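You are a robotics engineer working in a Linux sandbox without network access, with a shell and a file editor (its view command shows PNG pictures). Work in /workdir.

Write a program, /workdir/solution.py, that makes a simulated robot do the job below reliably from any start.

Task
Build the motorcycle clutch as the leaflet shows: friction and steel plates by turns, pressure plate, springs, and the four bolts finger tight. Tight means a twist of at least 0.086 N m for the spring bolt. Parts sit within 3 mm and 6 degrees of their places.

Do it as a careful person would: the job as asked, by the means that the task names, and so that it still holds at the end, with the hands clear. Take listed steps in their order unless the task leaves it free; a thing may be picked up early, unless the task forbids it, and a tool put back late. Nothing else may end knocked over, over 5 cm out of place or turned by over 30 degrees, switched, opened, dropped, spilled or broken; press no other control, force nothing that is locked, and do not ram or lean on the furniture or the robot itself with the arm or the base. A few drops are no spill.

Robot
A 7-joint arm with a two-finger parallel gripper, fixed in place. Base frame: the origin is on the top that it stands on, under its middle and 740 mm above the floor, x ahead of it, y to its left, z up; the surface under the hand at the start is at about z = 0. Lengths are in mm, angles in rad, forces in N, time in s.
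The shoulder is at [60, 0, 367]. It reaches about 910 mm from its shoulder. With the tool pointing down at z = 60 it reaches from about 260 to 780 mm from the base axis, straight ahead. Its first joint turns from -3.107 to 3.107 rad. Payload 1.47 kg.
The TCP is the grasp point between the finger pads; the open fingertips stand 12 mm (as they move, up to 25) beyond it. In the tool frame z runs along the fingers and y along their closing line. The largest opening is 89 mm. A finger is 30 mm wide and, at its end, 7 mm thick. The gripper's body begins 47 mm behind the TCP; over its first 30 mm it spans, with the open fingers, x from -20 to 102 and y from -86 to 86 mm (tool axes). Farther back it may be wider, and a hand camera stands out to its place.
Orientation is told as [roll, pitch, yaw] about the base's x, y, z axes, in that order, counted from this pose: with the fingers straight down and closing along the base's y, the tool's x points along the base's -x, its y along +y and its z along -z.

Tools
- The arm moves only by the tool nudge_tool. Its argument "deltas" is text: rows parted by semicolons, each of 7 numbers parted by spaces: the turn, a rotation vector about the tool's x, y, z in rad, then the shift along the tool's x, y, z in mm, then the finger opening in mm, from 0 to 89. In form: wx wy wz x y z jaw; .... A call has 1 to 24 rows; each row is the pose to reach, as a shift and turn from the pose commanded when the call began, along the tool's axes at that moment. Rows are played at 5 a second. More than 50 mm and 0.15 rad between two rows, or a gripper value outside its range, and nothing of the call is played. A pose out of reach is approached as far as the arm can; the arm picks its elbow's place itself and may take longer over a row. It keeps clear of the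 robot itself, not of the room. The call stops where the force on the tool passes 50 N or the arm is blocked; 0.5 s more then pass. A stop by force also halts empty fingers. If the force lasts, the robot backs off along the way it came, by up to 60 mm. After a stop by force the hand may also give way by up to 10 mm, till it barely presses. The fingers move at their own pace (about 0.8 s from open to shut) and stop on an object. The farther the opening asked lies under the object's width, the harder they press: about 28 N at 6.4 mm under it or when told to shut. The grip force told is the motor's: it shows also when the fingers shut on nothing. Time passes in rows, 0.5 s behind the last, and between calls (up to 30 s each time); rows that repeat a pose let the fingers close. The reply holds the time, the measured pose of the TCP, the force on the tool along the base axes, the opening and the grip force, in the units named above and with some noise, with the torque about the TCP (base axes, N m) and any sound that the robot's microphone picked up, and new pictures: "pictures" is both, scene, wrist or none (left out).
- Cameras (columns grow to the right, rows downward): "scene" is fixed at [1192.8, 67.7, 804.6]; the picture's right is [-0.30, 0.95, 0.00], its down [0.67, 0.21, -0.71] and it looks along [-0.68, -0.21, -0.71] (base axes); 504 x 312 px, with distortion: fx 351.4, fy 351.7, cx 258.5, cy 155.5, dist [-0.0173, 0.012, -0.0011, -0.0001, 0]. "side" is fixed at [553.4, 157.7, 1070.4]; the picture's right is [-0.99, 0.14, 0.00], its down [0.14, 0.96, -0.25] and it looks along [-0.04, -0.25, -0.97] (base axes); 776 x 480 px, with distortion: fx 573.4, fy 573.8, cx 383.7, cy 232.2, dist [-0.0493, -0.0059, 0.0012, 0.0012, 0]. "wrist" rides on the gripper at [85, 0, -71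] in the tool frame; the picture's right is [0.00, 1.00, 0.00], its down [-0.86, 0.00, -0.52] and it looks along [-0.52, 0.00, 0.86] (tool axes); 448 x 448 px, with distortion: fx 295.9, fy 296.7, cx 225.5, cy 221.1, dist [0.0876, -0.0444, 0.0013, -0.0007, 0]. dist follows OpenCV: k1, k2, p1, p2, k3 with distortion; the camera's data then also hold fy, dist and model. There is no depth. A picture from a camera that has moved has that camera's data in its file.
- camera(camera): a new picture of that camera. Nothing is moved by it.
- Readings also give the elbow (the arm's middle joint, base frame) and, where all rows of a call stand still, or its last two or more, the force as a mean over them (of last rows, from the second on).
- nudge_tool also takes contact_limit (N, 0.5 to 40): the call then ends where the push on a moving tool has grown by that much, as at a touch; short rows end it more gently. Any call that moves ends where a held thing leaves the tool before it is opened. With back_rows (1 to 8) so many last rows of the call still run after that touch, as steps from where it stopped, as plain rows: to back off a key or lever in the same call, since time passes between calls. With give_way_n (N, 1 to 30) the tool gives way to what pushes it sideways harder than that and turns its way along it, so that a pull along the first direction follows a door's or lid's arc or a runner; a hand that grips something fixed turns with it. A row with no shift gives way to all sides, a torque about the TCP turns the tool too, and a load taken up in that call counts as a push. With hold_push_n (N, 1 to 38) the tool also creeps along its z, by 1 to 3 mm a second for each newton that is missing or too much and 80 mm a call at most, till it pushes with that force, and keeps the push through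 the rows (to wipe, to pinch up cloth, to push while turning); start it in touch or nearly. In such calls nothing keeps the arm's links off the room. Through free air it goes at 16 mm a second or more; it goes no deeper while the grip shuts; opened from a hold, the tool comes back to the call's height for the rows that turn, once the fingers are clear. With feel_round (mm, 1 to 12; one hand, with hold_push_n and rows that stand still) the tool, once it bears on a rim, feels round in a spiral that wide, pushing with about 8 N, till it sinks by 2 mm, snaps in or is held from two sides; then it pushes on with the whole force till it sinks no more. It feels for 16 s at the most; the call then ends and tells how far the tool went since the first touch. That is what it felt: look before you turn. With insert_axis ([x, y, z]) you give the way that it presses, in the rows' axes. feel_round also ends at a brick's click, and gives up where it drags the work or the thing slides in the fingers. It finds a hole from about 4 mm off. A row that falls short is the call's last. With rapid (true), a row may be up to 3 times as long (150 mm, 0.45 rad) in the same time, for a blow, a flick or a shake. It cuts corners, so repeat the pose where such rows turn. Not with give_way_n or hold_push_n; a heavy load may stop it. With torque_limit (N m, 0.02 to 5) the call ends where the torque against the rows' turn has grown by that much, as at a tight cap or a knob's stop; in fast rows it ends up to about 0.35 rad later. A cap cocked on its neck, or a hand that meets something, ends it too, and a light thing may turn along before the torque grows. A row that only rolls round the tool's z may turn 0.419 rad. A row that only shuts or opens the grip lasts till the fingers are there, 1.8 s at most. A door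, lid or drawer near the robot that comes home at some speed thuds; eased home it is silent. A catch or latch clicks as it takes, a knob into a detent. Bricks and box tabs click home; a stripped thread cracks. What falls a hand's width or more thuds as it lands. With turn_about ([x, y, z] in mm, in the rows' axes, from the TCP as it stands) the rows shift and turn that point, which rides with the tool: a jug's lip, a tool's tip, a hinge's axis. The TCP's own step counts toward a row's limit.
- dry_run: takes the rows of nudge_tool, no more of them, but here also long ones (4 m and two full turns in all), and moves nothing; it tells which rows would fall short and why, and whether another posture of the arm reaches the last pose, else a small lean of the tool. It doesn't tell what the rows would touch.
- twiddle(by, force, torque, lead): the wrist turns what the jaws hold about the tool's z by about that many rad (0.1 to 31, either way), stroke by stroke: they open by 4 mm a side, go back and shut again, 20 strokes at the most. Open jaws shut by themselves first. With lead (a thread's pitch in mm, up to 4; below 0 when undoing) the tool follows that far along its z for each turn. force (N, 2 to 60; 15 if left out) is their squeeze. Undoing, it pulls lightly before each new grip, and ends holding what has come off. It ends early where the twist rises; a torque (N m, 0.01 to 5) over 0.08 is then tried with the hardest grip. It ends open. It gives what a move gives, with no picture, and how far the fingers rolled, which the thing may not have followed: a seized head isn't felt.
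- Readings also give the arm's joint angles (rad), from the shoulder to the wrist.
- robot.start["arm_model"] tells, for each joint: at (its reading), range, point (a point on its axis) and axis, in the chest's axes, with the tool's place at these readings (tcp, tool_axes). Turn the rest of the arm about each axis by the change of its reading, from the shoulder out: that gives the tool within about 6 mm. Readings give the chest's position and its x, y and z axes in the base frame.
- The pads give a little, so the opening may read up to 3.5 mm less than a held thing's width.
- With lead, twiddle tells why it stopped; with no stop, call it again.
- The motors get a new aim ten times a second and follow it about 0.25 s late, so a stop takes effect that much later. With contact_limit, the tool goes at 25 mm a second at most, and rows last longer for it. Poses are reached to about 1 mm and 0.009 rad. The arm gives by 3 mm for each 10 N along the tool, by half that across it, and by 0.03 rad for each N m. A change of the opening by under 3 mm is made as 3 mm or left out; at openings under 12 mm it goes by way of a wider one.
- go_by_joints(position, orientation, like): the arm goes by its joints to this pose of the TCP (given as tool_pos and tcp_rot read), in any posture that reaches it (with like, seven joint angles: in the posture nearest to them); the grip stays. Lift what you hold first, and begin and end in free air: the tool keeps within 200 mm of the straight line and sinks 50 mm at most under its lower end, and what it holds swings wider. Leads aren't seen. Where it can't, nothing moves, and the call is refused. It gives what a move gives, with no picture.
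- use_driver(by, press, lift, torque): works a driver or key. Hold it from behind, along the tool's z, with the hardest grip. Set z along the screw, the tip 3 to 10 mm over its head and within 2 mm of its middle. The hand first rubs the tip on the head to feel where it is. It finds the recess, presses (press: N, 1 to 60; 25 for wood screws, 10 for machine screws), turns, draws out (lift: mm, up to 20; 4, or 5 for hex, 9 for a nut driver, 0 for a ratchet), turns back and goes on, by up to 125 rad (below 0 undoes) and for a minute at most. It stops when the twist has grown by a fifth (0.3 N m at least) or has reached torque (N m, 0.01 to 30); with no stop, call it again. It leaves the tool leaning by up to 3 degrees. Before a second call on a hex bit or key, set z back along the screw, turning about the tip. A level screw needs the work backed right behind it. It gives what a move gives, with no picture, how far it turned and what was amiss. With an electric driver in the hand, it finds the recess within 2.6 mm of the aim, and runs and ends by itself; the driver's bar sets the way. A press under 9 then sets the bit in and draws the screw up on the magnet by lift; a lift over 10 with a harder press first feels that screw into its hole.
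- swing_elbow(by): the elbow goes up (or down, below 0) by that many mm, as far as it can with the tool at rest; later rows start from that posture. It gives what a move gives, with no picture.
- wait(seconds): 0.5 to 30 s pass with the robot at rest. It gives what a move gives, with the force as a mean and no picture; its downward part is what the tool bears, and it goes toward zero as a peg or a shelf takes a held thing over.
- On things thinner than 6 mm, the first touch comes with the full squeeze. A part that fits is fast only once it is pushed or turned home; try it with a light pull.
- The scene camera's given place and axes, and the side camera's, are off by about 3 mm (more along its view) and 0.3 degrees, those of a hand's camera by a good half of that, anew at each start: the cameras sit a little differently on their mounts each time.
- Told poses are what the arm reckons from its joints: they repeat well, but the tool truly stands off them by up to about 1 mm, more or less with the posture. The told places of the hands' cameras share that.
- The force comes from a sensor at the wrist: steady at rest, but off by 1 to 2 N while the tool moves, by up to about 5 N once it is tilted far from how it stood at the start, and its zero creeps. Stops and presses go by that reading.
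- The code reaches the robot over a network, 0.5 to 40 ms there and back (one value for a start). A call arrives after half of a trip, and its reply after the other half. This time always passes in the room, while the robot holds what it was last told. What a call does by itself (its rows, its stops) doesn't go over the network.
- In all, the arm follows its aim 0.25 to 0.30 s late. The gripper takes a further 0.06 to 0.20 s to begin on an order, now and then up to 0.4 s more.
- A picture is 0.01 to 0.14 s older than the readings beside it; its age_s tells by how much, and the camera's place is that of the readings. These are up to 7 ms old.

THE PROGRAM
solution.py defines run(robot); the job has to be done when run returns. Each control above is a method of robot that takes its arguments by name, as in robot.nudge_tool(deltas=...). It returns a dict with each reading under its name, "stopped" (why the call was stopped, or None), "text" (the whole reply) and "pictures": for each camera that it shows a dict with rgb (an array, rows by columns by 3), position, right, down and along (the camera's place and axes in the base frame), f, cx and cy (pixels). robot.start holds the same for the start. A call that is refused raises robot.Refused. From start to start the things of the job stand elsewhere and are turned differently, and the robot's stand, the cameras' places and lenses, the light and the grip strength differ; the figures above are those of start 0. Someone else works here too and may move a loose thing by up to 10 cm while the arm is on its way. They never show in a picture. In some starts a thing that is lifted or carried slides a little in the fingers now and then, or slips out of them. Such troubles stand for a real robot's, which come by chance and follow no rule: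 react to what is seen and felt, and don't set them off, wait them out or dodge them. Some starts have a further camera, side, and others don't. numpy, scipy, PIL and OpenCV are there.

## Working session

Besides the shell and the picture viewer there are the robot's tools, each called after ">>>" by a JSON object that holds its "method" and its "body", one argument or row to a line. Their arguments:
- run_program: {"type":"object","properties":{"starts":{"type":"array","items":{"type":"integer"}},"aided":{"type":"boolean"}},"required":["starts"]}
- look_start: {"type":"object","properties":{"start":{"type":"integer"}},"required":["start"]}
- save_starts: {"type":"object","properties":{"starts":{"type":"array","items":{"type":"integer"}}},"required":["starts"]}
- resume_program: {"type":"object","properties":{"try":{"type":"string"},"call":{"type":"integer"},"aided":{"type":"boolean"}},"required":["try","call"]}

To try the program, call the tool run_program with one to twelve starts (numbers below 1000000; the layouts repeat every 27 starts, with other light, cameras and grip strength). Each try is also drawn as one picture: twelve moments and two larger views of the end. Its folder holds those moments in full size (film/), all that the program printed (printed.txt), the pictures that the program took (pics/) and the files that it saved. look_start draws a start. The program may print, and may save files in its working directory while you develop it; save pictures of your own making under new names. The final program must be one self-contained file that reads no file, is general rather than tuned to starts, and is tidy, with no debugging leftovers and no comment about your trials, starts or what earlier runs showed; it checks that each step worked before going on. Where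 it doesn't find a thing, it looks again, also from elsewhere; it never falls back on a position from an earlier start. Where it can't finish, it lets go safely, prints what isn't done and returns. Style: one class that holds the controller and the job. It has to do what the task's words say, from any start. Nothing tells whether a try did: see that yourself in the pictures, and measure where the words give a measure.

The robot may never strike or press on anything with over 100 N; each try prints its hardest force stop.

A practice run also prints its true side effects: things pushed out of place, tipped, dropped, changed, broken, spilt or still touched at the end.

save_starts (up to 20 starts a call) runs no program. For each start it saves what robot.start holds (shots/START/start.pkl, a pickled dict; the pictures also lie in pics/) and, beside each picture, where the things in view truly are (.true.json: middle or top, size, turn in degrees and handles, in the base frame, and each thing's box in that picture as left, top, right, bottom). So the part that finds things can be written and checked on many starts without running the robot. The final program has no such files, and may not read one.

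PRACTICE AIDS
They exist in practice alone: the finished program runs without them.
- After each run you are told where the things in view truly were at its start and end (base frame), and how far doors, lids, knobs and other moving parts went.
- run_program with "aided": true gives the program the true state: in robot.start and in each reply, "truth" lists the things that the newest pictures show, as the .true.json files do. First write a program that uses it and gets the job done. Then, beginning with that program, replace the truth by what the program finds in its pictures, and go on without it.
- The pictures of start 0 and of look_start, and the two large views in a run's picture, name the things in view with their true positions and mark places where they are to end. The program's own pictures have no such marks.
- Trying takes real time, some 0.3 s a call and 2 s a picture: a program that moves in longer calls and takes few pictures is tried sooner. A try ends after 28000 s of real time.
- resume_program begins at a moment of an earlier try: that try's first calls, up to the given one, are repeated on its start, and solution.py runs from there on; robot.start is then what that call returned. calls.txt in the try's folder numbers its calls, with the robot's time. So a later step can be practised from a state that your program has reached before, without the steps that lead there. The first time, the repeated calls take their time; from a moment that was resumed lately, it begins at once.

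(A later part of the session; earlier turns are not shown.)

>>> {"method": "run_program", "body": {
  "starts": [142,143,144,145,146,147,148,149,150,151,152,153],
  "aided": true
}}

```text
start 142: the program ran to its end; ended at 1526 s after 729 calls; force stops 0; side effects: none; picture: runs/044_start142/film.png
truly, at the start (base frame, mm): friction plate middle [673.0, -168.0, 18.0], turned 135.0 degrees; steel plate middle [405.0, 97.0, 17.0], turned 138.0 degrees; friction plate middle [560.0, -281.0, 18.0], turned 135.0 degrees; steel plate middle [296.0, -14.0, 17.0], turned 139.0 degrees; friction plate middle [783.0, -278.0, 18.0], turned 135.0 degrees; steel plate middle [302.0, 203.0, 17.0], turned 135.0 degrees; friction plate middle [670.0, -391.0, 18.0], turned 135.0 degrees; pressure plate middle [201.0, 97.0, 18.0], turned 133.0 degrees; clutch spring middle [566.0, -127.0, 11.0], turned 48.0 degrees; clutch spring middle [526.0, -79.0, 11.0], turned 32.0 degrees; clutch spring middle [490.0, -53.0, 11.0], turned 24.0 degrees; clutch spring middle [476.0, -16.0, 11.0], turned -108.0 degrees; spring bolt middle [665.0, -45.0, 11.0], turned 96.0 degrees; spring bolt middle [637.0, -2.0, 11.0], turned -161.0 degrees; spring bolt middle [561.0, 17.0, 14.0], turned 135.0 degrees; spring bolt middle [577.0, 80.0, 11.0], turned -115.0 degrees
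truly, at the end (base frame, mm): friction plate middle [443.0, -137.0, 51.0], turned 45.0 degrees; steel plate middle [444.0, -136.0, 53.0], turned 44.0 degrees; friction plate middle [443.0, -137.0, 55.0], turned 45.0 degrees; steel plate middle [444.0, -136.0, 58.0], turned 46.0 degrees; friction plate middle [444.0, -136.0, 65.0], turned 45.0 degrees; steel plate middle [443.0, -136.0, 62.0], turned 46.0 degrees; friction plate middle [444.0, -136.0, 60.0], turned 45.0 degrees; pressure plate middle [443.0, -137.0, 78.0], turned 45.0 degrees; clutch spring middle [471.0, -136.0, 86.0], turned 50.0 degrees; clutch spring middle [443.0, -109.0, 86.0], turned 2.0 degrees; clutch spring middle [417.0, -136.0, 86.0], turned -67.0 degrees; clutch spring middle [444.0, -163.0, 86.0], turned -137.0 degrees; spring bolt middle [470.0, -136.0, 97.0], turned 90.0 degrees; spring bolt middle [443.0, -109.0, 97.0], turned 141.0 degrees; spring bolt middle [416.0, -136.0, 97.0], turned -144.0 degrees; spring bolt middle [443.0, -163.0, 97.0], turned -125.0 degrees
The clutch is built.
fitted 16 real 1736

start 143: the program ran to its end; ended at 419 s after 282 calls; force stops 0; side effects: cl pressure is still touched; picture: runs/044_start143/film.png
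truly, at the start (base frame, mm): friction plate middle [355.0, -7.0, 18.0], turned 0.0 degrees; steel plate middle [749.0, -11.0, 17.0], turned 2.0 degrees; friction plate middle [355.0, 153.0, 18.0], turned 0.0 degrees; steel plate middle [726.0, 159.0, 17.0], turned 3.0 degrees; friction plate middle [200.0, -7.0, 18.0], turned 0.0 degrees; steel plate middle [880.0, -7.0, 17.0], turned 0.0 degrees; friction plate middle [200.0, 153.0, 18.0], turned 0.0 degrees; pressure plate middle [881.0, 134.0, 18.0], turned 0.0 degrees; clutch spring middle [481.0, 31.0, 11.0], turned 149.0 degrees; clutch spring middle [502.0, -13.0, 17.0], turned -4.0 degrees; clutch spring middle [529.0, 48.0, 11.0], turned -116.0 degrees; clutch spring middle [603.0, 43.0, 11.0], turned 75.0 degrees; spring bolt middle [394.0, -105.0, 11.0], turned -117.0 degrees; spring bolt middle [515.0, -59.0, 14.0], turned 0.0 degrees; spring bolt middle [565.0, -59.0, 14.0], turned 0.0 degrees; spring bolt middle [660.0, -98.0, 11.0], turned -14.0 degrees
truly, at the end (base frame, mm): friction plate middle [540.0, 133.0, 51.0], turned -90.0 degrees; steel plate middle [540.0, 132.0, 53.0], turned 90.0 degrees; friction plate middle [540.0, 132.0, 55.0], turned -90.0 degrees; steel plate middle [540.0, 133.0, 58.0], turned 0.0 degrees; friction plate middle [540.0, 134.0, 65.0], turned -90.0 degrees; steel plate middle [540.0, 133.0, 63.0], turned 90.0 degrees; friction plate middle [540.0, 132.0, 60.0], turned -90.0 degrees; pressure plate middle [803.0, 72.0, 28.0], turned 60.0 degrees; clutch spring middle [481.0, 31.0, 11.0], turned 149.0 degrees; clutch spring middle [502.0, -13.0, 17.0], turned -4.0 degrees; clutch spring middle [529.0, 48.0, 11.0], turned -116.0 degrees; clutch spring middle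 [603.0, 43.0, 11.0], turned 75.0 degrees; spring bolt middle [394.0, -105.0, 11.0], turned -117.0 degrees; spring bolt middle [515.0, -59.0, 14.0], turned 0.0 degrees; spring bolt middle [565.0, -59.0, 14.0], turned 0.0 degrees; spring bolt middle [660.0, -98.0, 11.0], turned -14.0 degrees
Setback: there is no free way.
Setback: there is no free way.
Setback: a move fell short: None.
Setback: a move fell short: None.
Setback: there is no place for the pressure plate.
Setback: there is no place for the pressure plate.
Setback: there is no place for the pressure plate.
Setback: there is no place for the pressure plate.
Setback: there is no place for the pressure plate.
Setback: there is no place for the pressure plate.
Setback: there is no place for the pressure plate.
Setback: there is no place for the pressure plate.
The hand is not clear: there is no place for the pressure pl
Not fitted: pressure plate, spring, spring, spring, spring, bolt, bolt, 
fitted 7 real 489

start 144: the program ran to its end; ended at 1579 s after 743 calls; force stops 0; side effects: none; picture: runs/044_start144/film.png
truly, at the start (base frame, mm): friction plate middle [709.0, -204.0, 18.0], turned 135.0 degrees; steel plate middle [447.0, 58.0, 17.0], turned 135.0 degrees; friction plate middle [595.0, -317.0, 18.0], turned 135.0 degrees; steel plate middle [334.0, -55.0, 17.0], turned 135.0 degrees; friction plate middle [818.0, -313.0, 18.0], turned 135.0 degrees; steel plate middle [335.0, 145.0, 17.0], turned 136.0 degrees; friction plate middle [705.0, -426.0, 18.0], turned 135.0 degrees; pressure plate middle [240.0, 52.0, 18.0], turned 133.0 degrees; clutch spring middle [599.0, -159.0, 11.0], turned -48.0 degrees; clutch spring middle [618.0, -117.0, 17.0], turned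 139.0 degrees; clutch spring middle [532.0, -97.0, 11.0], turned 168.0 degrees; clutch spring middle [515.0, -25.0, 17.0], turned 162.0 degrees; spring bolt middle [777.0, -137.0, 11.0], turned -116.0 degrees; spring bolt middle [632.0, -54.0, 14.0], turned 135.0 degrees; spring bolt middle [627.0, 5.0, 11.0], turned 96.0 degrees; spring bolt middle [579.0, -30.0, 17.0], turned -39.0 degrees
truly, at the end (base frame, mm): friction plate middle [479.0, -171.0, 51.0], turned 45.0 degrees; steel plate middle [479.0, -172.0, 53.0], turned 45.0 degrees; friction plate middle [478.0, -172.0, 55.0], turned 45.0 degrees; steel plate middle [478.0, -172.0, 58.0], turned 45.0 degrees; friction plate middle [478.0, -172.0, 65.0], turned 45.0 degrees; steel plate middle [479.0, -172.0, 62.0], turned 134.0 degrees; friction plate middle [479.0, -172.0, 60.0], turned 45.0 degrees; pressure plate middle [479.0, -172.0, 78.0], turned 45.0 degrees; clutch spring middle [478.0, -145.0, 86.0], turned -49.0 degrees; clutch spring middle [506.0, -172.0, 86.0], turned 135.0 degrees; clutch spring middle [479.0, -199.0, 86.0], turned 93.0 degrees; clutch spring middle [452.0, -172.0, 86.0], turned 115.0 degrees; spring bolt middle [506.0, -172.0, 97.0], turned -117.0 degrees; spring bolt middle [452.0, -172.0, 97.0], turned -166.0 degrees; spring bolt middle [479.0, -145.0, 97.0], turned 107.0 degrees; spring bolt middle [479.0, -199.0, 97.0], turned -62.0 degrees
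The clutch is built.
fitted 16 real 1709

start 145: the program ran to its end; ended at 1549 s after 733 calls; force stops 0; side effects: none; picture: runs/044_start145/film.png
truly, at the start (base frame, mm): friction plate middle [673.0, -239.0, 18.0], turned 135.0 degrees; steel plate middle [412.0, 23.0, 17.0], turned 135.0 degrees; friction plate middle [560.0, -352.0, 18.0], turned 135.0 degrees; steel plate middle [292.0, -84.0, 17.0], turned 131.0 degrees; friction plate middle [783.0, -349.0, 18.0], turned 135.0 degrees; steel plate middle [302.0, 132.0, 17.0], turned 135.0 degrees; friction plate middle [670.0, -462.0, 18.0], turned 135.0 degrees; pressure plate middle [216.0, 30.0, 18.0], turned 137.0 degrees; clutch spring middle [568.0, -195.0, 8.0], turned -32.0 degrees; clutch spring middle [558.0, -96.0, 17.0], turned -104.0 degrees; clutch spring middle [521.0, -158.0, 11.0], turned -143.0 degrees; clutch spring middle [464.0, -88.0, 8.0], turned -48.0 degrees; spring bolt middle [666.0, -117.0, 11.0], turned 166.0 degrees; spring bolt middle [641.0, -90.0, 11.0], turned 149.0 degrees; spring bolt middle [590.0, -6.0, 11.0], turned -66.0 degrees; spring bolt middle [526.0, -18.0, 14.0], turned 135.0 degrees
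truly, at the end (base frame, mm): friction plate middle [444.0, -207.0, 51.0], turned 45.0 degrees; steel plate middle [444.0, -207.0, 53.0], turned 45.0 degrees; friction plate middle [443.0, -207.0, 55.0], turned 45.0 degrees; steel plate middle [444.0, -207.0, 58.0], turned 45.0 degrees; friction plate middle [444.0, -207.0, 65.0], turned 45.0 degrees; steel plate middle [443.0, -208.0, 62.0], turned 46.0 degrees; friction plate middle [444.0, -207.0, 60.0], turned 45.0 degrees; pressure plate middle [444.0, -207.0, 78.0], turned 135.0 degrees; clutch spring middle [444.0, -235.0, 86.0], turned 28.0 degrees; clutch spring middle [471.0, -208.0, 86.0], turned -104.0 degrees; clutch spring middle [443.0, -181.0, 86.0], turned 146.0 degrees; clutch spring middle [416.0, -208.0, 86.0], turned 172.0 degrees; spring bolt middle [470.0, -207.0, 97.0], turned 135.0 degrees; spring bolt middle [443.0, -180.0, 97.0], turned 162.0 degrees; spring bolt middle [443.0, -234.0, 97.0], turned -74.0 degrees; spring bolt middle [416.0, -207.0, 97.0], turned -174.0 degrees
The clutch is built.
fitted 16 real 1702

start 146: the program ran to its end; ended at 1603 s after 722 calls; force stops 0; side effects: none; picture: runs/044_start146/film.png
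truly, at the start (base frame, mm): friction plate middle [695.0, 257.0, 18.0], turned 180.0 degrees; steel plate middle [324.0, 241.0, 17.0], turned -180.0 degrees; friction plate middle [695.0, 97.0, 18.0], turned 180.0 degrees; steel plate middle [325.0, 97.0, 17.0], turned 180.0 degrees; friction plate middle [850.0, 257.0, 18.0], turned 180.0 degrees; steel plate middle [190.0, 260.0, 17.0], turned 179.0 degrees; friction plate middle [850.0, 97.0, 18.0], turned 180.0 degrees; pressure plate middle [190.0, 83.0, 18.0], turned -180.0 degrees; clutch spring middle [588.0, 215.0, 8.0], turned -173.0 degrees; clutch spring middle [539.0, 226.0, 11.0], turned -134.0 degrees; clutch spring middle [498.0, 201.0, 11.0], turned 66.0 degrees; clutch spring middle [458.0, 210.0, 8.0], turned -1.0 degrees; spring bolt middle [652.0, 355.0, 11.0], turned 20.0 degrees; spring bolt middle [535.0, 309.0, 14.0], turned 180.0 degrees; spring bolt middle [485.0, 309.0, 14.0], turned 180.0 degrees; spring bolt middle [435.0, 309.0, 14.0], turned 180.0 degrees
truly, at the end (base frame, mm): friction plate middle [510.0, 117.0, 51.0], turned 90.0 degrees; steel plate middle [510.0, 117.0, 53.0], turned -179.0 degrees; friction plate middle [510.0, 117.0, 55.0], turned 90.0 degrees; steel plate middle [510.0, 116.0, 58.0], turned 90.0 degrees; friction plate middle [510.0, 116.0, 65.0], turned 90.0 degrees; steel plate middle [511.0, 117.0, 62.0], turned 90.0 degrees; friction plate middle [510.0, 118.0, 60.0], turned 90.0 degrees; pressure plate middle [510.0, 117.0, 78.0], turned 180.0 degrees; clutch spring middle [491.0, 97.0, 86.0], turned 104.0 degrees; clutch spring middle [491.0, 136.0, 86.0], turned -166.0 degrees; clutch spring middle [529.0, 136.0, 86.0], turned -11.0 degrees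; clutch spring middle [530.0, 98.0, 86.0], turned 51.0 degrees; spring bolt middle [529.0, 136.0, 97.0], turned -4.0 degrees; spring bolt middle [491.0, 98.0, 97.0], turned -93.0 degrees; spring bolt middle [529.0, 98.0, 97.0], turned -136.0 degrees; spring bolt middle [491.0, 136.0, 97.0], turned -143.0 degrees
The clutch is built.
fitted 16 real 1766

start 147: the program ran to its end; ended at 1662 s after 805 calls; force stops 0; side effects: none; picture: runs/044_start147/film.png
truly, at the start (base frame, mm): friction plate middle [705.0, -200.0, 18.0], turned 139.0 degrees; steel plate middle [446.0, 65.0, 17.0], turned 135.0 degrees; friction plate middle [594.0, -317.0, 18.0], turned 134.0 degrees; steel plate middle [334.0, -55.0, 17.0], turned 135.0 degrees; friction plate middle [818.0, -313.0, 18.0], turned 135.0 degrees; steel plate middle [337.0, 168.0, 17.0], turned 135.0 degrees; friction plate middle [705.0, -426.0, 18.0], turned 135.0 degrees; pressure plate middle [239.0, 50.0, 18.0], turned 134.0 degrees; clutch spring middle [604.0, -141.0, 11.0], turned -63.0 degrees; clutch spring middle [552.0, -105.0, 11.0], turned 18.0 degrees; clutch spring middle [584.0, -85.0, 17.0], turned 128.0 degrees; clutch spring middle [478.0, -19.0, 17.0], turned 123.0 degrees; spring bolt middle [668.0, -89.0, 14.0], turned 135.0 degrees; spring bolt middle [662.0, -24.0, 11.0], turned 114.0 degrees; spring bolt middle [616.0, 18.0, 11.0], turned -10.0 degrees; spring bolt middle [573.0, 53.0, 11.0], turned -21.0 degrees
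truly, at the end (base frame, mm): friction plate middle [478.0, -172.0, 51.0], turned 45.0 degrees; steel plate middle [479.0, -171.0, 53.0], turned 45.0 degrees; friction plate middle [479.0, -171.0, 55.0], turned 45.0 degrees; steel plate middle [479.0, -172.0, 58.0], turned 45.0 degrees; friction plate middle [479.0, -172.0, 65.0], turned -90.0 degrees; steel plate middle [479.0, -172.0, 62.0], turned 45.0 degrees; friction plate middle [479.0, -172.0, 60.0], turned 45.0 degrees; pressure plate middle [479.0, -172.0, 78.0], turned 46.0 degrees; clutch spring middle [479.0, -145.0, 86.0], turned -57.0 degrees; clutch spring middle [452.0, -172.0, 86.0], turned -17.0 degrees; clutch spring middle [479.0, -199.0, 86.0], turned 114.0 degrees; clutch spring middle [505.0, -171.0, 86.0], turned 155.0 degrees; spring bolt middle [452.0, -172.0, 97.0], turned -169.0 degrees; spring bolt middle [479.0, -199.0, 97.0], turned 101.0 degrees; spring bolt middle [506.0, -172.0, 97.0], turned 11.0 degrees; spring bolt middle [479.0, -145.0, 97.0], turned -39.0 degrees
Setback: the friction plate slipped out of the fingers.
Setback: the bolt slipped out of the fingers.
The clutch is built.
fitted 16 real 1756

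start 148: the program ran to its end; ended at 1766 s after 861 calls; force stops 0; side effects: none; picture: runs/044_start148/film.png
truly, at the start (base frame, mm): friction plate middle [695.0, 257.0, 18.0], turned 180.0 degrees; steel plate middle [322.0, 251.0, 17.0], turned 178.0 degrees; friction plate middle [695.0, 97.0, 18.0], turned 180.0 degrees; steel plate middle [325.0, 97.0, 17.0], turned 180.0 degrees; friction plate middle [850.0, 257.0, 18.0], turned 180.0 degrees; steel plate middle [170.0, 257.0, 17.0], turned 180.0 degrees; friction plate middle [850.0, 97.0, 18.0], turned 180.0 degrees; pressure plate middle [183.0, 125.0, 18.0], turned 175.0 degrees; clutch spring middle [572.0, 276.0, 17.0], turned -102.0 degrees; clutch spring middle [520.0, 218.0, 11.0], turned 85.0 degrees; clutch spring middle [474.0, 250.0, 17.0], turned -16.0 degrees; clutch spring middle [440.0, 277.0, 17.0], turned 85.0 degrees; spring bolt middle [585.0, 309.0, 14.0], turned 180.0 degrees; spring bolt middle [535.0, 309.0, 14.0], turned 180.0 degrees; spring bolt middle [461.0, 345.0, 11.0], turned 83.0 degrees; spring bolt middle [393.0, 351.0, 11.0], turned 153.0 degrees
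truly, at the end (base frame, mm): friction plate middle [510.0, 116.0, 51.0], turned -135.0 degrees; steel plate middle [510.0, 117.0, 53.0], turned 90.0 degrees; friction plate middle [510.0, 116.0, 55.0], turned 90.0 degrees; steel plate middle [510.0, 118.0, 58.0], turned 90.0 degrees; friction plate middle [511.0, 117.0, 65.0], turned -90.0 degrees; steel plate middle [510.0, 116.0, 62.0], turned 90.0 degrees; friction plate middle [511.0, 117.0, 60.0], turned 90.0 degrees; pressure plate middle [510.0, 117.0, 78.0], turned 180.0 degrees; clutch spring middle [530.0, 136.0, 86.0], turned -42.0 degrees; clutch spring middle [492.0, 136.0, 86.0], turned -12.0 degrees; clutch spring middle [491.0, 98.0, 86.0], turned -12.0 degrees; clutch spring middle [530.0, 98.0, 86.0], turned 52.0 degrees; spring bolt middle [491.0, 98.0, 97.0], turned -122.0 degrees; spring bolt middle [529.0, 98.0, 97.0], turned -165.0 degrees; spring bolt middle [529.0, 136.0, 97.0], turned 47.0 degrees; spring bolt middle [491.0, 136.0, 97.0], turned 147.0 degrees
Setback: the friction plate slipped out of the fingers.
Setback: the friction plate slipped out of the fingers.
Setback: the friction plate slipped out of the fingers.
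Setback: the friction plate slipped out of the fingers.
Setback: the friction plate slipped out of the fingers.
Setback: the spring has moved.
The clutch is built.
fitted 16 real 1900

start 149: the program ran to its end; ended at 1548 s after 735 calls; force stops 0; side effects: none; picture: runs/044_start149/film.png
truly, at the start (base frame, mm): friction plate middle [695.0, 257.0, 18.0], turned 180.0 degrees; steel plate middle [330.0, 237.0, 17.0], turned 179.0 degrees; friction plate middle [700.0, 96.0, 18.0], turned -177.0 degrees; steel plate middle [325.0, 97.0, 17.0], turned 180.0 degrees; friction plate middle [850.0, 257.0, 18.0], turned 180.0 degrees; steel plate middle [170.0, 257.0, 17.0], turned 180.0 degrees; friction plate middle [850.0, 97.0, 18.0], turned 180.0 degrees; pressure plate middle [188.0, 115.0, 18.0], turned 174.0 degrees; clutch spring middle [592.0, 221.0, 11.0], turned -126.0 degrees; clutch spring middle [475.0, 200.0, 11.0], turned -51.0 degrees; clutch spring middle [522.0, 254.0, 17.0], turned -174.0 degrees; clutch spring middle [431.0, 241.0, 17.0], turned -85.0 degrees; spring bolt middle [612.0, 356.0, 11.0], turned 169.0 degrees; spring bolt middle [528.0, 351.0, 11.0], turned -89.0 degrees; spring bolt middle [485.0, 309.0, 14.0], turned 180.0 degrees; spring bolt middle [484.0, 348.0, 11.0], turned 124.0 degrees
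truly, at the end (base frame, mm): friction plate middle [510.0, 116.0, 51.0], turned 90.0 degrees; steel plate middle [510.0, 117.0, 53.0], turned -179.0 degrees; friction plate middle [510.0, 118.0, 55.0], turned 90.0 degrees; steel plate middle [510.0, 117.0, 58.0], turned 91.0 degrees; friction plate middle [510.0, 117.0, 65.0], turned 90.0 degrees; steel plate middle [510.0, 117.0, 62.0], turned 90.0 degrees; friction plate middle [510.0, 117.0, 60.0], turned 90.0 degrees; pressure plate middle [510.0, 117.0, 78.0], turned -180.0 degrees; clutch spring middle [529.0, 98.0, 86.0], turned -129.0 degrees; clutch spring middle [491.0, 136.0, 86.0], turned -134.0 degrees; clutch spring middle [491.0, 98.0, 86.0], turned 168.0 degrees; clutch spring middle [529.0, 136.0, 86.0], turned -113.0 degrees; spring bolt middle [491.0, 136.0, 97.0], turned -143.0 degrees; spring bolt middle [529.0, 98.0, 97.0], turned -82.0 degrees; spring bolt middle [491.0, 98.0, 97.0], turned -112.0 degrees; spring bolt middle [529.0, 136.0, 97.0], turned 57.0 degrees
The clutch is built.
fitted 16 real 1651

start 150: the program ran to its end; ended at 1600 s after 763 calls; force stops 0; side effects: none; picture: runs/044_start150/film.png
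truly, at the start (base frame, mm): friction plate middle [695.0, 257.0, 18.0], turned 180.0 degrees; steel plate middle [325.0, 257.0, 17.0], turned 180.0 degrees; friction plate middle [695.0, 97.0, 18.0], turned 180.0 degrees; steel plate middle [325.0, 97.0, 17.0], turned 180.0 degrees; friction plate middle [850.0, 257.0, 18.0], turned 180.0 degrees; steel plate middle [170.0, 257.0, 17.0], turned 180.0 degrees; friction plate middle [850.0, 97.0, 18.0], turned 180.0 degrees; pressure plate middle [188.0, 93.0, 18.0], turned 178.0 degrees; clutch spring middle [495.0, 223.0, 11.0], turned -145.0 degrees; clutch spring middle [535.0, 261.0, 17.0], turned 180.0 degrees; clutch spring middle [485.0, 261.0, 17.0], turned 180.0 degrees; clutch spring middle [454.0, 212.0, 8.0], turned -173.0 degrees; spring bolt middle [551.0, 361.0, 11.0], turned -126.0 degrees; spring bolt middle [535.0, 309.0, 14.0], turned 180.0 degrees; spring bolt middle [485.0, 309.0, 14.0], turned 180.0 degrees; spring bolt middle [449.0, 356.0, 11.0], turned -1.0 degrees
truly, at the end (base frame, mm): friction plate middle [510.0, 117.0, 51.0], turned 90.0 degrees; steel plate middle [510.0, 116.0, 53.0], turned 90.0 degrees; friction plate middle [510.0, 116.0, 55.0], turned 90.0 degrees; steel plate middle [510.0, 116.0, 58.0], turned 90.0 degrees; friction plate middle [510.0, 117.0, 65.0], turned 90.0 degrees; steel plate middle [510.0, 117.0, 62.0], turned 91.0 degrees; friction plate middle [510.0, 117.0, 60.0], turned 90.0 degrees; pressure plate middle [510.0, 117.0, 78.0], turned -180.0 degrees; clutch spring middle [529.0, 98.0, 86.0], turned 163.0 degrees; clutch spring middle [529.0, 136.0, 86.0], turned 158.0 degrees; clutch spring middle [491.0, 136.0, 86.0], turned 160.0 degrees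; clutch spring middle [491.0, 97.0, 86.0], turned 109.0 degrees; spring bolt middle [529.0, 136.0, 97.0], turned -137.0 degrees; spring bolt middle [529.0, 98.0, 97.0], turned -140.0 degrees; spring bolt middle [491.0, 98.0, 97.0], turned -100.0 degrees; spring bolt middle [491.0, 136.0, 97.0], turned 28.0 degrees
The clutch is built.
fitted 16 real 1844

start 151: the program ran to its end; ended at 1629 s after 785 calls; force stops 0; side effects: none; picture: runs/044_start151/film.png
truly, at the start (base frame, mm): friction plate middle [695.0, 257.0, 18.0], turned 180.0 degrees; steel plate middle [325.0, 257.0, 17.0], turned 180.0 degrees; friction plate middle [695.0, 97.0, 18.0], turned 180.0 degrees; steel plate middle [327.0, 97.0, 17.0], turned 179.0 degrees; friction plate middle [850.0, 257.0, 18.0], turned 180.0 degrees; steel plate middle [184.0, 256.0, 17.0], turned -177.0 degrees; friction plate middle [850.0, 97.0, 18.0], turned 180.0 degrees; pressure plate middle [185.0, 100.0, 18.0], turned -178.0 degrees; clutch spring middle [578.0, 203.0, 11.0], turned -69.0 degrees; clutch spring middle [568.0, 241.0, 17.0], turned 103.0 degrees; clutch spring middle [470.0, 270.0, 17.0], turned 61.0 degrees; clutch spring middle [417.0, 249.0, 17.0], turned 14.0 degrees; spring bolt middle [585.0, 309.0, 14.0], turned 180.0 degrees; spring bolt middle [546.0, 340.0, 11.0], turned -58.0 degrees; spring bolt middle [485.0, 309.0, 14.0], turned 180.0 degrees; spring bolt middle [348.0, 355.0, 11.0], turned 115.0 degrees
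truly, at the end (base frame, mm): friction plate middle [511.0, 117.0, 51.0], turned 90.0 degrees; steel plate middle [510.0, 117.0, 53.0], turned 89.0 degrees; friction plate middle [510.0, 116.0, 55.0], turned 90.0 degrees; steel plate middle [510.0, 117.0, 58.0], turned 90.0 degrees; friction plate middle [510.0, 116.0, 65.0], turned 90.0 degrees; steel plate middle [510.0, 118.0, 62.0], turned 90.0 degrees; friction plate middle [510.0, 118.0, 60.0], turned 90.0 degrees; pressure plate middle [510.0, 117.0, 78.0], turned 180.0 degrees; clutch spring middle [491.0, 98.0, 86.0], turned -88.0 degrees; clutch spring middle [530.0, 98.0, 86.0], turned 87.0 degrees; clutch spring middle [491.0, 136.0, 86.0], turned 86.0 degrees; clutch spring middle [529.0, 136.0, 86.0], turned 53.0 degrees; spring bolt middle [491.0, 98.0, 97.0], turned -113.0 degrees; spring bolt middle [491.0, 136.0, 97.0], turned -44.0 degrees; spring bolt middle [529.0, 98.0, 97.0], turned -160.0 degrees; spring bolt middle [529.0, 136.0, 97.0], turned 113.0 degrees
Setback: the spring slipped out of the fingers.
Setback: the spring is not in its seat.
The clutch is built.
fitted 16 real 1731

start 152: the program ran to its end; ended at 1541 s after 717 calls; force stops 0; side effects: none; picture: runs/044_start152/film.png
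truly, at the start (base frame, mm): friction plate middle [673.0, -168.0, 18.0], turned 135.0 degrees; steel plate middle [412.0, 93.0, 17.0], turned 135.0 degrees; friction plate middle [560.0, -281.0, 18.0], turned 135.0 degrees; steel plate middle [298.0, -20.0, 17.0], turned 135.0 degrees; friction plate middle [783.0, -278.0, 18.0], turned 135.0 degrees; steel plate middle [309.0, 187.0, 17.0], turned 132.0 degrees; friction plate middle [670.0, -391.0, 18.0], turned 135.0 degrees; pressure plate middle [216.0, 81.0, 18.0], turned 135.0 degrees; clutch spring middle [558.0, -134.0, 8.0], turned -86.0 degrees; clutch spring middle [573.0, -71.0, 17.0], turned 119.0 degrees; clutch spring middle [520.0, -60.0, 11.0], turned -39.0 degrees; clutch spring middle [507.0, -6.0, 17.0], turned -154.0 degrees; spring bolt middle [632.0, -54.0, 14.0], turned 135.0 degrees; spring bolt middle [597.0, -18.0, 14.0], turned 135.0 degrees; spring bolt middle [561.0, 17.0, 14.0], turned 135.0 degrees; spring bolt middle [560.0, 71.0, 11.0], turned -109.0 degrees
truly, at the end (base frame, mm): friction plate middle [444.0, -136.0, 51.0], turned 45.0 degrees; steel plate middle [443.0, -136.0, 53.0], turned 44.0 degrees; friction plate middle [443.0, -137.0, 55.0], turned 44.0 degrees; steel plate middle [444.0, -137.0, 58.0], turned 45.0 degrees; friction plate middle [444.0, -137.0, 65.0], turned 45.0 degrees; steel plate middle [443.0, -137.0, 62.0], turned 45.0 degrees; friction plate middle [443.0, -137.0, 60.0], turned 45.0 degrees; pressure plate middle [443.0, -136.0, 78.0], turned 45.0 degrees; clutch spring middle [444.0, -164.0, 86.0], turned 14.0 degrees; clutch spring middle [417.0, -136.0, 86.0], turned 153.0 degrees; clutch spring middle [444.0, -110.0, 86.0], turned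 -73.0 degrees; clutch spring middle [470.0, -136.0, 86.0], turned -159.0 degrees; spring bolt middle [443.0, -163.0, 97.0], turned -175.0 degrees; spring bolt middle [416.0, -136.0, 97.0], turned -125.0 degrees; spring bolt middle [443.0, -109.0, 97.0], turned -177.0 degrees; spring bolt middle [470.0, -136.0, 97.0], turned -158.0 degrees
The clutch is built.
fitted 16 real 1671

start 153: the program ran to its end; ended at 1897 s after 868 calls; force stops 0; side effects: none; picture: runs/044_start153/film.png
truly, at the start (base frame, mm): friction plate middle [695.0, 257.0, 18.0], turned -180.0 degrees; steel plate middle [311.0, 240.0, 17.0], turned 176.0 degrees; friction plate middle [695.0, 97.0, 18.0], turned -180.0 degrees; steel plate middle [325.0, 97.0, 17.0], turned -180.0 degrees; friction plate middle [850.0, 257.0, 18.0], turned -180.0 degrees; steel plate middle [170.0, 257.0, 17.0], turned -180.0 degrees; friction plate middle [850.0, 97.0, 18.0], turned -180.0 degrees; pressure plate middle [184.0, 93.0, 18.0], turned 176.0 degrees; clutch spring middle [585.0, 261.0, 17.0], turned -180.0 degrees; clutch spring middle [456.0, 251.0, 17.0], turned 178.0 degrees; clutch spring middle [430.0, 209.0, 11.0], turned -118.0 degrees; clutch spring middle [420.0, 273.0, 17.0], turned 164.0 degrees; spring bolt middle [585.0, 309.0, 14.0], turned -180.0 degrees; spring bolt middle [541.0, 355.0, 11.0], turned 100.0 degrees; spring bolt middle [461.0, 339.0, 11.0], turned 58.0 degrees; spring bolt middle [284.0, 351.0, 11.0], turned -105.0 degrees
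truly, at the end (base frame, mm): friction plate middle [510.0, 118.0, 51.0], turned 90.0 degrees; steel plate middle [510.0, 116.0, 53.0], turned -180.0 degrees; friction plate middle [510.0, 117.0, 55.0], turned -135.0 degrees; steel plate middle [511.0, 117.0, 58.0], turned 90.0 degrees; friction plate middle [510.0, 117.0, 65.0], turned 90.0 degrees; steel plate middle [510.0, 116.0, 62.0], turned 90.0 degrees; friction plate middle [510.0, 118.0, 60.0], turned 90.0 degrees; pressure plate middle [510.0, 117.0, 78.0], turned -180.0 degrees; clutch spring middle [529.0, 136.0, 86.0], turned 175.0 degrees; clutch spring middle [529.0, 98.0, 86.0], turned -164.0 degrees; clutch spring middle [491.0, 98.0, 86.0], turned -77.0 degrees; clutch spring middle [491.0, 135.0, 86.0], turned 133.0 degrees; spring bolt middle [491.0, 98.0, 97.0], turned -102.0 degrees; spring bolt middle [529.0, 98.0, 97.0], turned 173.0 degrees; spring bolt middle [529.0, 136.0, 97.0], turned 77.0 degrees; spring bolt middle [491.0, 136.0, 97.0], turned -73.0 degrees
Setback: the friction plate slipped out of the fingers.
Setback: the friction plate has to be taken anew.
A spot is left out of the search: there is no free way.
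The clutch is built.
fitted 16 real 1956
```

```bash
cd /workdir; cp -r src dev/src_044; dev/lg 044_start143 220 | awk '$1>=235' | head -70; sed -n 258,282p runs/044_start143/c.txt | cut -c1-250; dev/lg 044_start143 | head -5
```

```text
 235   359  pick  [21.20 fri<0.1 -51.2 29.0|y-90 t11.3>q0.00 [-0.   0.1  0.   3.   0.   0.2 -1.6]] 
 235   359  draw_in  <255.9 -7.1 52.6|y-90 t11.8> 
 236   359    measure_held fri<200.5 -6.5 34.4|y0 t0.2>q0.63 [fri<0.3 -50.9 29.2|y-90 t11.6>q0.63 21.20 v60 true-est [-0.5 -0.5 -1.4] tilt 0] 
 236   359    plan_release {cost=0.24 step=step seat=<0.0 0.0 64.8|y-90 t0.0> pose=<539.5 77.4 83.3|y-180 t11.6> rise=19.70 total=4.30}  
 240   365    measure_held fri<539.8 133.0 120.8|y-90 t0.4>q0.63 [fri<0.5 -50.4 29.3|y-90 t11.8>q0.63 21.20 v61 true-est [-0.8  0.  -0.8] tilt 1] 
 242   367    measure_held fri<540.2 133.0 103.4|y-90 t0.1>q0.64 [fri<0.6 -50.7 29.5|y-90 t11.8>q0.64 21.20 v62 true-est [-1.2  0.  -1.4] tilt 0] 
 247   374  place  [<539.2 75.0 135.1|y-180 t11.9> 0 [ 0.   0.4  0.1  2.2  0.3  0.6 -0.2]] 
 251   379  sight_fitted fri<540.4 133.9 66.2|y-0 t0.0>q0.67 v63 
 251   379  ===== pressure plate 7
 253   382  inspect pre<881.8 134.4 16.4|y-0 t0.2>q0.70  
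 253   382  plan_grasp {cost=7.17 least=-1 depth=0.00 width=22 opening=28 pose=<871.9 134.5 46.7|y-180 t40.4> touch=False total=11.28}  
 263   396  pick  [20.70 pre<-11.7 0.0 29.4|y-180 t40.6>q0.00 [ 0.3  1.4 -0.2  0.9 -0.1  0.2  0.4]] 
 264   397    measure_held pre<882.0 134.1 32.3|y-0 t0.1>q0.57 [pre<-11.6 0.2 29.4|y-180 t40.6>q0.57 20.70 v67 true-est [-0.  -0.1  1.7] tilt 0] 
 264   397    plan_release {cost=0.41 step=step seat=<0.0 0.0 75.5|y0 t0.0> pose=<530.0 133.4 105.6|y-180 t40.6> rise=12.50 total=0.97}  
 264   397  place RAISED Setback('there is no free way')
 264   397  PRINT Setback: there is no free way.
 265   398    measure_held pre<882.1 134.1 32.3|y-0 t0.1>q0.57 [pre<-11.6 0.2 29.5|y-180 t40.6>q0.57 20.70 v68 true-est [-0.1 -0.1  1.7] tilt 0] 
 265   398    plan_release {cost=0.41 step=step seat=<0.0 0.0 75.5|y0 t0.0> pose=<530.0 133.4 105.6|y-180 t40.6> rise=12.50 total=0.94}  
 265   398  place RAISED Setback('there is no free way')
 265   398  PRINT Setback: there is no free way.
 266   399    measure_held pre<882.0 134.1 32.3|y-0 t0.1>q0.57 [pre<-11.6 0.2 29.4|y-180 t40.6>q0.57 20.70 v69 true-est [-0.  -0.1  1.7] tilt 0] 
 270   406    set_down RAISED Setback('a move fell short: None')
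 270   406  place RAISED Setback('a move fell short: None')
 270   406  PRINT Setback: a move fell short: None.
 271   407    measure_held pre<801.7 74.0 26.2|y59 t0.0>q0.61 [pre<-11.4 -0.1 28.0|y-180 t41.3>q0.61 20.70 v70 true-est [-0.7 -0.   1.8] tilt 0] 
 274   411    set_down RAISED Setback('a move fell short: None')
 274   411  place RAISED Setback('a move fell short: None')
 274   411  PRINT Setback: a move fell short: None.
 275   412    measure_held pre<802.7 72.0 26.4|y60 t0.0>q0.62 [pre<-11.2 -0.1 27.3|y-180 t41.6>q0.62 20.70 v71 true-est [0.3 0.  1.6] tilt 0] 
 275   412    set_down RAISED Setback('there is no place for the pressure plate')
 275   412  place RAISED Setback('there is no place for the pressure plate')
 275   412  PRINT Setback: there is no place for the pressure plate.
 276   413    measure_held pre<802.7 71.9 26.4|y60 t0.0>q0.62 [pre<-11.2 -0.0 27.2|y-180 t41.6>q0.62 20.70 v72 true-est [0.3 0.1 1.6] tilt 0] 
 276   413    set_down RAISED Setback('there is no place for the pressure plate')
 276   413  place RAISED Setback('there is no place for the pressure plate')
 276   413  PRINT Setback: there is no place for the pressure plate.
 277   414    measure_held pre<802.8 71.9 26.4|y60 t0.0>q0.62 [pre<-11.2 -0.0 27.3|y-180 t41.6>q0.62 20.70 v73 true-est [0.2 0.1 1.6] tilt 0] 
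 277   414    set_down RAISED Setback('there is no place for the pressure plate')
 277   414  place RAISED Setback('there is no place for the pressure plate')
 277   414  PRINT Setback: there is no place for the pressure plate.
 278   415    measure_held pre<802.7 71.9 26.4|y60 t0.0>q0.62 [pre<-11.3 -0.0 27.1|y-180 t41.6>q0.62 20.70 v74 true-est [0.3 0.1 1.6] tilt 0] 
 278   415    set_down RAISED Setback('there is no place for the pressure plate')
 278   415  place RAISED Setback('there is no place for the pressure plate')
 278   415  PRINT Setback: there is no place for the pressure plate.
 279   416    measure_held pre<802.6 71.9 26.2|y60 t0.0>q0.62 [pre<-11.4 -0.1 27.2|y-180 t41.6>q0.62 20.70 v75 true-est [0.4 0.1 1.8] tilt 0] 
 279   416    set_down RAISED Setback('there is no place for the pressure plate')
 279   416  place RAISED Setback('there is no place for the pressure plate')
 279   416  PRINT Setback: there is no place for the pressure plate.
 280   417    measure_held pre<802.6 71.8 26.2|y60 t0.0>q0.62 [pre<-11.5 -0.1 27.2|y-180 t41.6>q0.62 20.70 v76 true-est [0.4 0.2 1.8] tilt 0] 
 280   417    set_down RAISED Setback('there is no place for the pressure plate')
 280   417  place RAISED Setback('there is no place for the pressure plate')
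 280   417  PRINT Setback: there is no place for the pressure plate.
 281   418    measure_held pre<802.7 71.9 26.2|y60 t0.0>q0.62 [pre<-11.4 -0.1 27.3|y-180 t41.6>q0.62 20.70 v77 true-est [0.3 0.1 1.8] tilt 0] 
 281   418    set_down RAISED Setback('there is no place for the pressure plate')
 281   418  place RAISED Setback('there is no place for the pressure plate')
 281   418  PRINT Setback: there is no place for the pressure plate.
 282   419    measure_held pre<802.7 71.9 26.2|y60 t0.0>q0.62 [pre<-11.4 -0.1 27.3|y-180 t41.6>q0.62 20.70 v78 true-est [0.3 0.1 1.8] tilt 0] 
 282   419    set_down RAISED Setback('there is no place for the pressure plate')
 282   419  place RAISED Setback('there is no place for the pressure plate')
 282   419  PRINT Setback: there is no place for the pressure plate.
 282   419  set_down RAISED Setback('there is no place for the pressure plate')
 282   419  PRINT The hand is not clear: there is no place for the pressure plate.
 282   419  PRINT Not fitted: pressure plate, spring, spring, spring, spring, bolt, bolt, bolt, bolt
258 glide move nudge_tool  -0.0062 -0.0007 0.0010 -0.059 1.364 34.304 28.0 {'contact_limit': 6} -> [855.8, 134.9, 66.0] [-0.005, 0.705, 3.129] F [-0.6, 1.1, -0.4] w 28.4 None
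259 look _look2 nudge_tool 0.0000 0.0000 0.0000 0.000 0.000 0.000 28.0 {'pictures': 'wrist'} -> [855.5, 134.9, 65.7] [-0.005, 0.705, 3.129] F [-0.5, 1.1, -0.4] w 28.4 None
260 glide move nudge_tool  -0.0016 -0.0007 -0.0044 0.112 0.481 17.252 28.0 {'contact_limit': 6} -> [866.9, 134.2, 53.1] [0.005, 0.7, 3.136] F [-0.3, 0.9, -0.1] w 28.1 None
261 glide pick nudge_tool  0.0038 0.0043 0.0010 -0.375 -0.195 8.267 28.0 {'contact_limit': 2} -> [871.5, 134.2, 46.2] [0.002, 0.71, 3.135] F [-0.7, 0.6, -0.5] w 28.4 None
262 set_opening pick nudge_tool  0.0000 0.0000 0.0000 0.000 0.000 0.000 0.0 {} -> [871.5, 134.1, 46.0] [0.001, 0.71, -3.142] F [-1.0, 0.4, -0.6] w 20.7 None
263 glide move nudge_tool  0.0000 -0.0000 0.0000 10.429 0.012 -12.134 0.0 {} -> [871.4, 134.5, 61.9] [0.001, 0.709, -3.141] F [-0.6, 0.8, -1.9] w 20.7 None
264 look _look2 nudge_tool 0.0000 0.0000 0.0000 0.000 0.000 0.000 0.0 {'pictures': 'wrist'} -> [871.7, 134.3, 62.2] [0.001, 0.709, -3.141] F [-0.7, 0.8, -1.8] w 20.7 None
265 look _look2 nudge_tool 0.0000 0.0000 0.0000 0.000 0.000 0.000 0.0 {'pictures': 'wrist'} -> [871.7, 134.3, 62.2] [0.001, 0.709, -3.14] F [-0.7, 0.8, -1.7] w 20.7 None
266 look _look2 nudge_tool 0.0000 0.0000 0.0000 0.000 0.000 0.000 0.0 {'pictures': 'wrist'} -> [871.7, 134.3, 62.2] [0.001, 0.709, -3.141] F [-0.6, 0.8, -1.8] w 20.7 None
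267 glide move nudge_tool  -0.0000 0.0000 -0.0000 72.880 0.085 -84.962 0.0 {} -> [871.2, 133.6, 173.5] [0.003, 0.709, -3.14] F [-0.4, 0.8, -1.3] w 20.7 None
268 <genexpr> swing go_by_joints  {'position': [831.5776929905688, 102.15380422255859, 143.56832229557494]} -> [831.5, 102.1, 143.2] [0.016, 0.498, -2.688] F [-0.5, 0.7, -1.3] w 20.7 None
269 <genexpr> swing go_by_joints  {'position': [794.7832400420658, 64.015883624048, 174.01737150595756]} -> [794.7, 63.3, 174.5] [0.009, 0.707, -2.094] F [0.0, 0.4, -1.4] w 20.7 None
270 glide move nudge_tool  0.0014 0.0020 0.0044 -80.355 -1.141 95.069 0.0 {} -> [796.6, 65.4, 54.7] [0.002, 0.721, -2.098] F [-2.1, 0.2, 6.4] w 20.7 None
271 look _look2 nudge_tool 0.0000 0.0000 0.0000 0.000 0.000 0.000 0.0 {'pictures': 'wrist'} -> [796.7, 65.4, 54.7] [0.002, 0.721, -2.1] F [-1.2, 0.4, 5.7] w 20.7 None
272 glide move nudge_tool  -0.0000 0.0000 -0.0000 77.877 0.177 -88.614 0.0 {} -> [795.7, 65.7, 167.8] [-0.002, 0.714, -2.105] F [-0.2, 0.1, -0.7] w 20.7 None
273 <genexpr> swing go_by_joints  {'position': [795.3049007914476, 64.2100225121622, 172.63925154726556]} -> [795.4, 64.7, 172.8] [-0.002, 0.721, -2.105] F [-0.2, 0.5, -1.3] w 20.7 None
274 glide move nudge_tool  -0.0014 -0.0007 -0.0031 -82.316 0.353 92.952 0.0 {} -> [797.7, 63.6, 54.2] [0.006, 0.728, -2.098] F [-0.4, 0.9, 5.9] w 20.7 None
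275 look _look2 nudge_tool 0.0000 0.0000 0.0000 0.000 0.000 0.000 0.0 {'pictures': 'wrist'} -> [797.7, 63.6, 54.2] [0.007, 0.726, -2.098] F [-0.2, 0.5, 5.5] w 20.7 None
276 look _look2 nudge_tool 0.0000 0.0000 0.0000 0.000 0.000 0.000 0.0 {'pictures': 'wrist'} -> [797.7, 63.6, 54.2] [0.007, 0.726, -2.098] F [-0.2, 0.5, 5.6] w 20.7 None
277 look _look2 nudge_tool 0.0000 0.0000 0.0000 0.000 0.000 0.000 0.0 {'pictures': 'wrist'} -> [797.7, 63.6, 54.2] [0.007, 0.726, -2.098] F [-0.3, 0.6, 5.7] w 20.7 None
278 look _look2 nudge_tool 0.0000 0.0000 0.0000 0.000 0.000 0.000 0.0 {'pictures': 'wrist'} -> [797.7, 63.7, 54.2] [0.009, 0.726, -2.098] F [-0.2, 0.6, 5.7] w 20.7 None
279 look _look2 nudge_tool 0.0000 0.0000 0.0000 0.000 0.000 0.000 0.0 {'pictures': 'wrist'} -> [797.7, 63.7, 54.2] [0.009, 0.726, -2.096] F [-0.7, 0.5, 5.8] w 20.7 None
280 look _look2 nudge_tool 0.0000 0.0000 0.0000 0.000 0.000 0.000 0.0 {'pictures': 'wrist'} -> [797.7, 63.7, 54.2] [0.009, 0.726, -2.096] F [-0.7, 0.8, 5.7] w 20.7 None
281 look _look2 nudge_tool 0.0000 0.0000 0.0000 0.000 0.000 0.000 0.0 {'pictures': 'wrist'} -> [797.7, 63.7, 54.2] [0.011, 0.726, -2.096] F [-1.1, 0.6, 5.9] w 20.7 None
282 look _look2 nudge_tool 0.0000 0.0000 0.0000 0.000 0.000 0.000 0.0 {'pictures': 'wrist'} -> [797.7, 63.7, 54.2] [0.011, 0.726, -2.096] F [-0.5, 0.7, 5.5] w 20.7 None
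   7    11  locate_basket v3 [bas<540.9 132.3 0.0|y-0 t0.0>q0.57 ben<540.9 132.3 0.0|y-180 t0.0>q0.00] 
   9    15  locate_leaflet  [-123.1 -174.1    1.1] 
  13    23    * nudge_tool stopped in row 11: the force on the tool changed by as much  [560.3, 151.7, 121.5] F [-0.2, 0.0, 1.0] w 0.0 
  29    48  calibrate_camera  [bas<540.4 133.2 0.2|y-0 t0.0>q0.57 [-1.1 -0.1  4.6 -1.2  0.1 -0.8]] 
  37    69  survey  [pre<882.1 134.2 16.2|y-0 t0.5>q0.67 ste<880.0 -6.2 19.6|y-0 t0.3>q0.58 ste<749.6 -10.4 19.1|y2 t0.4>q0.57 ste<727.3 159.4 19.5|y3 t0.5>q0.47 fri<355.1 -6.8 19.0|y0 t0.8>q0.51 fri<200.3 -6.7 18.6|y-0 t0.4>q0.49
```

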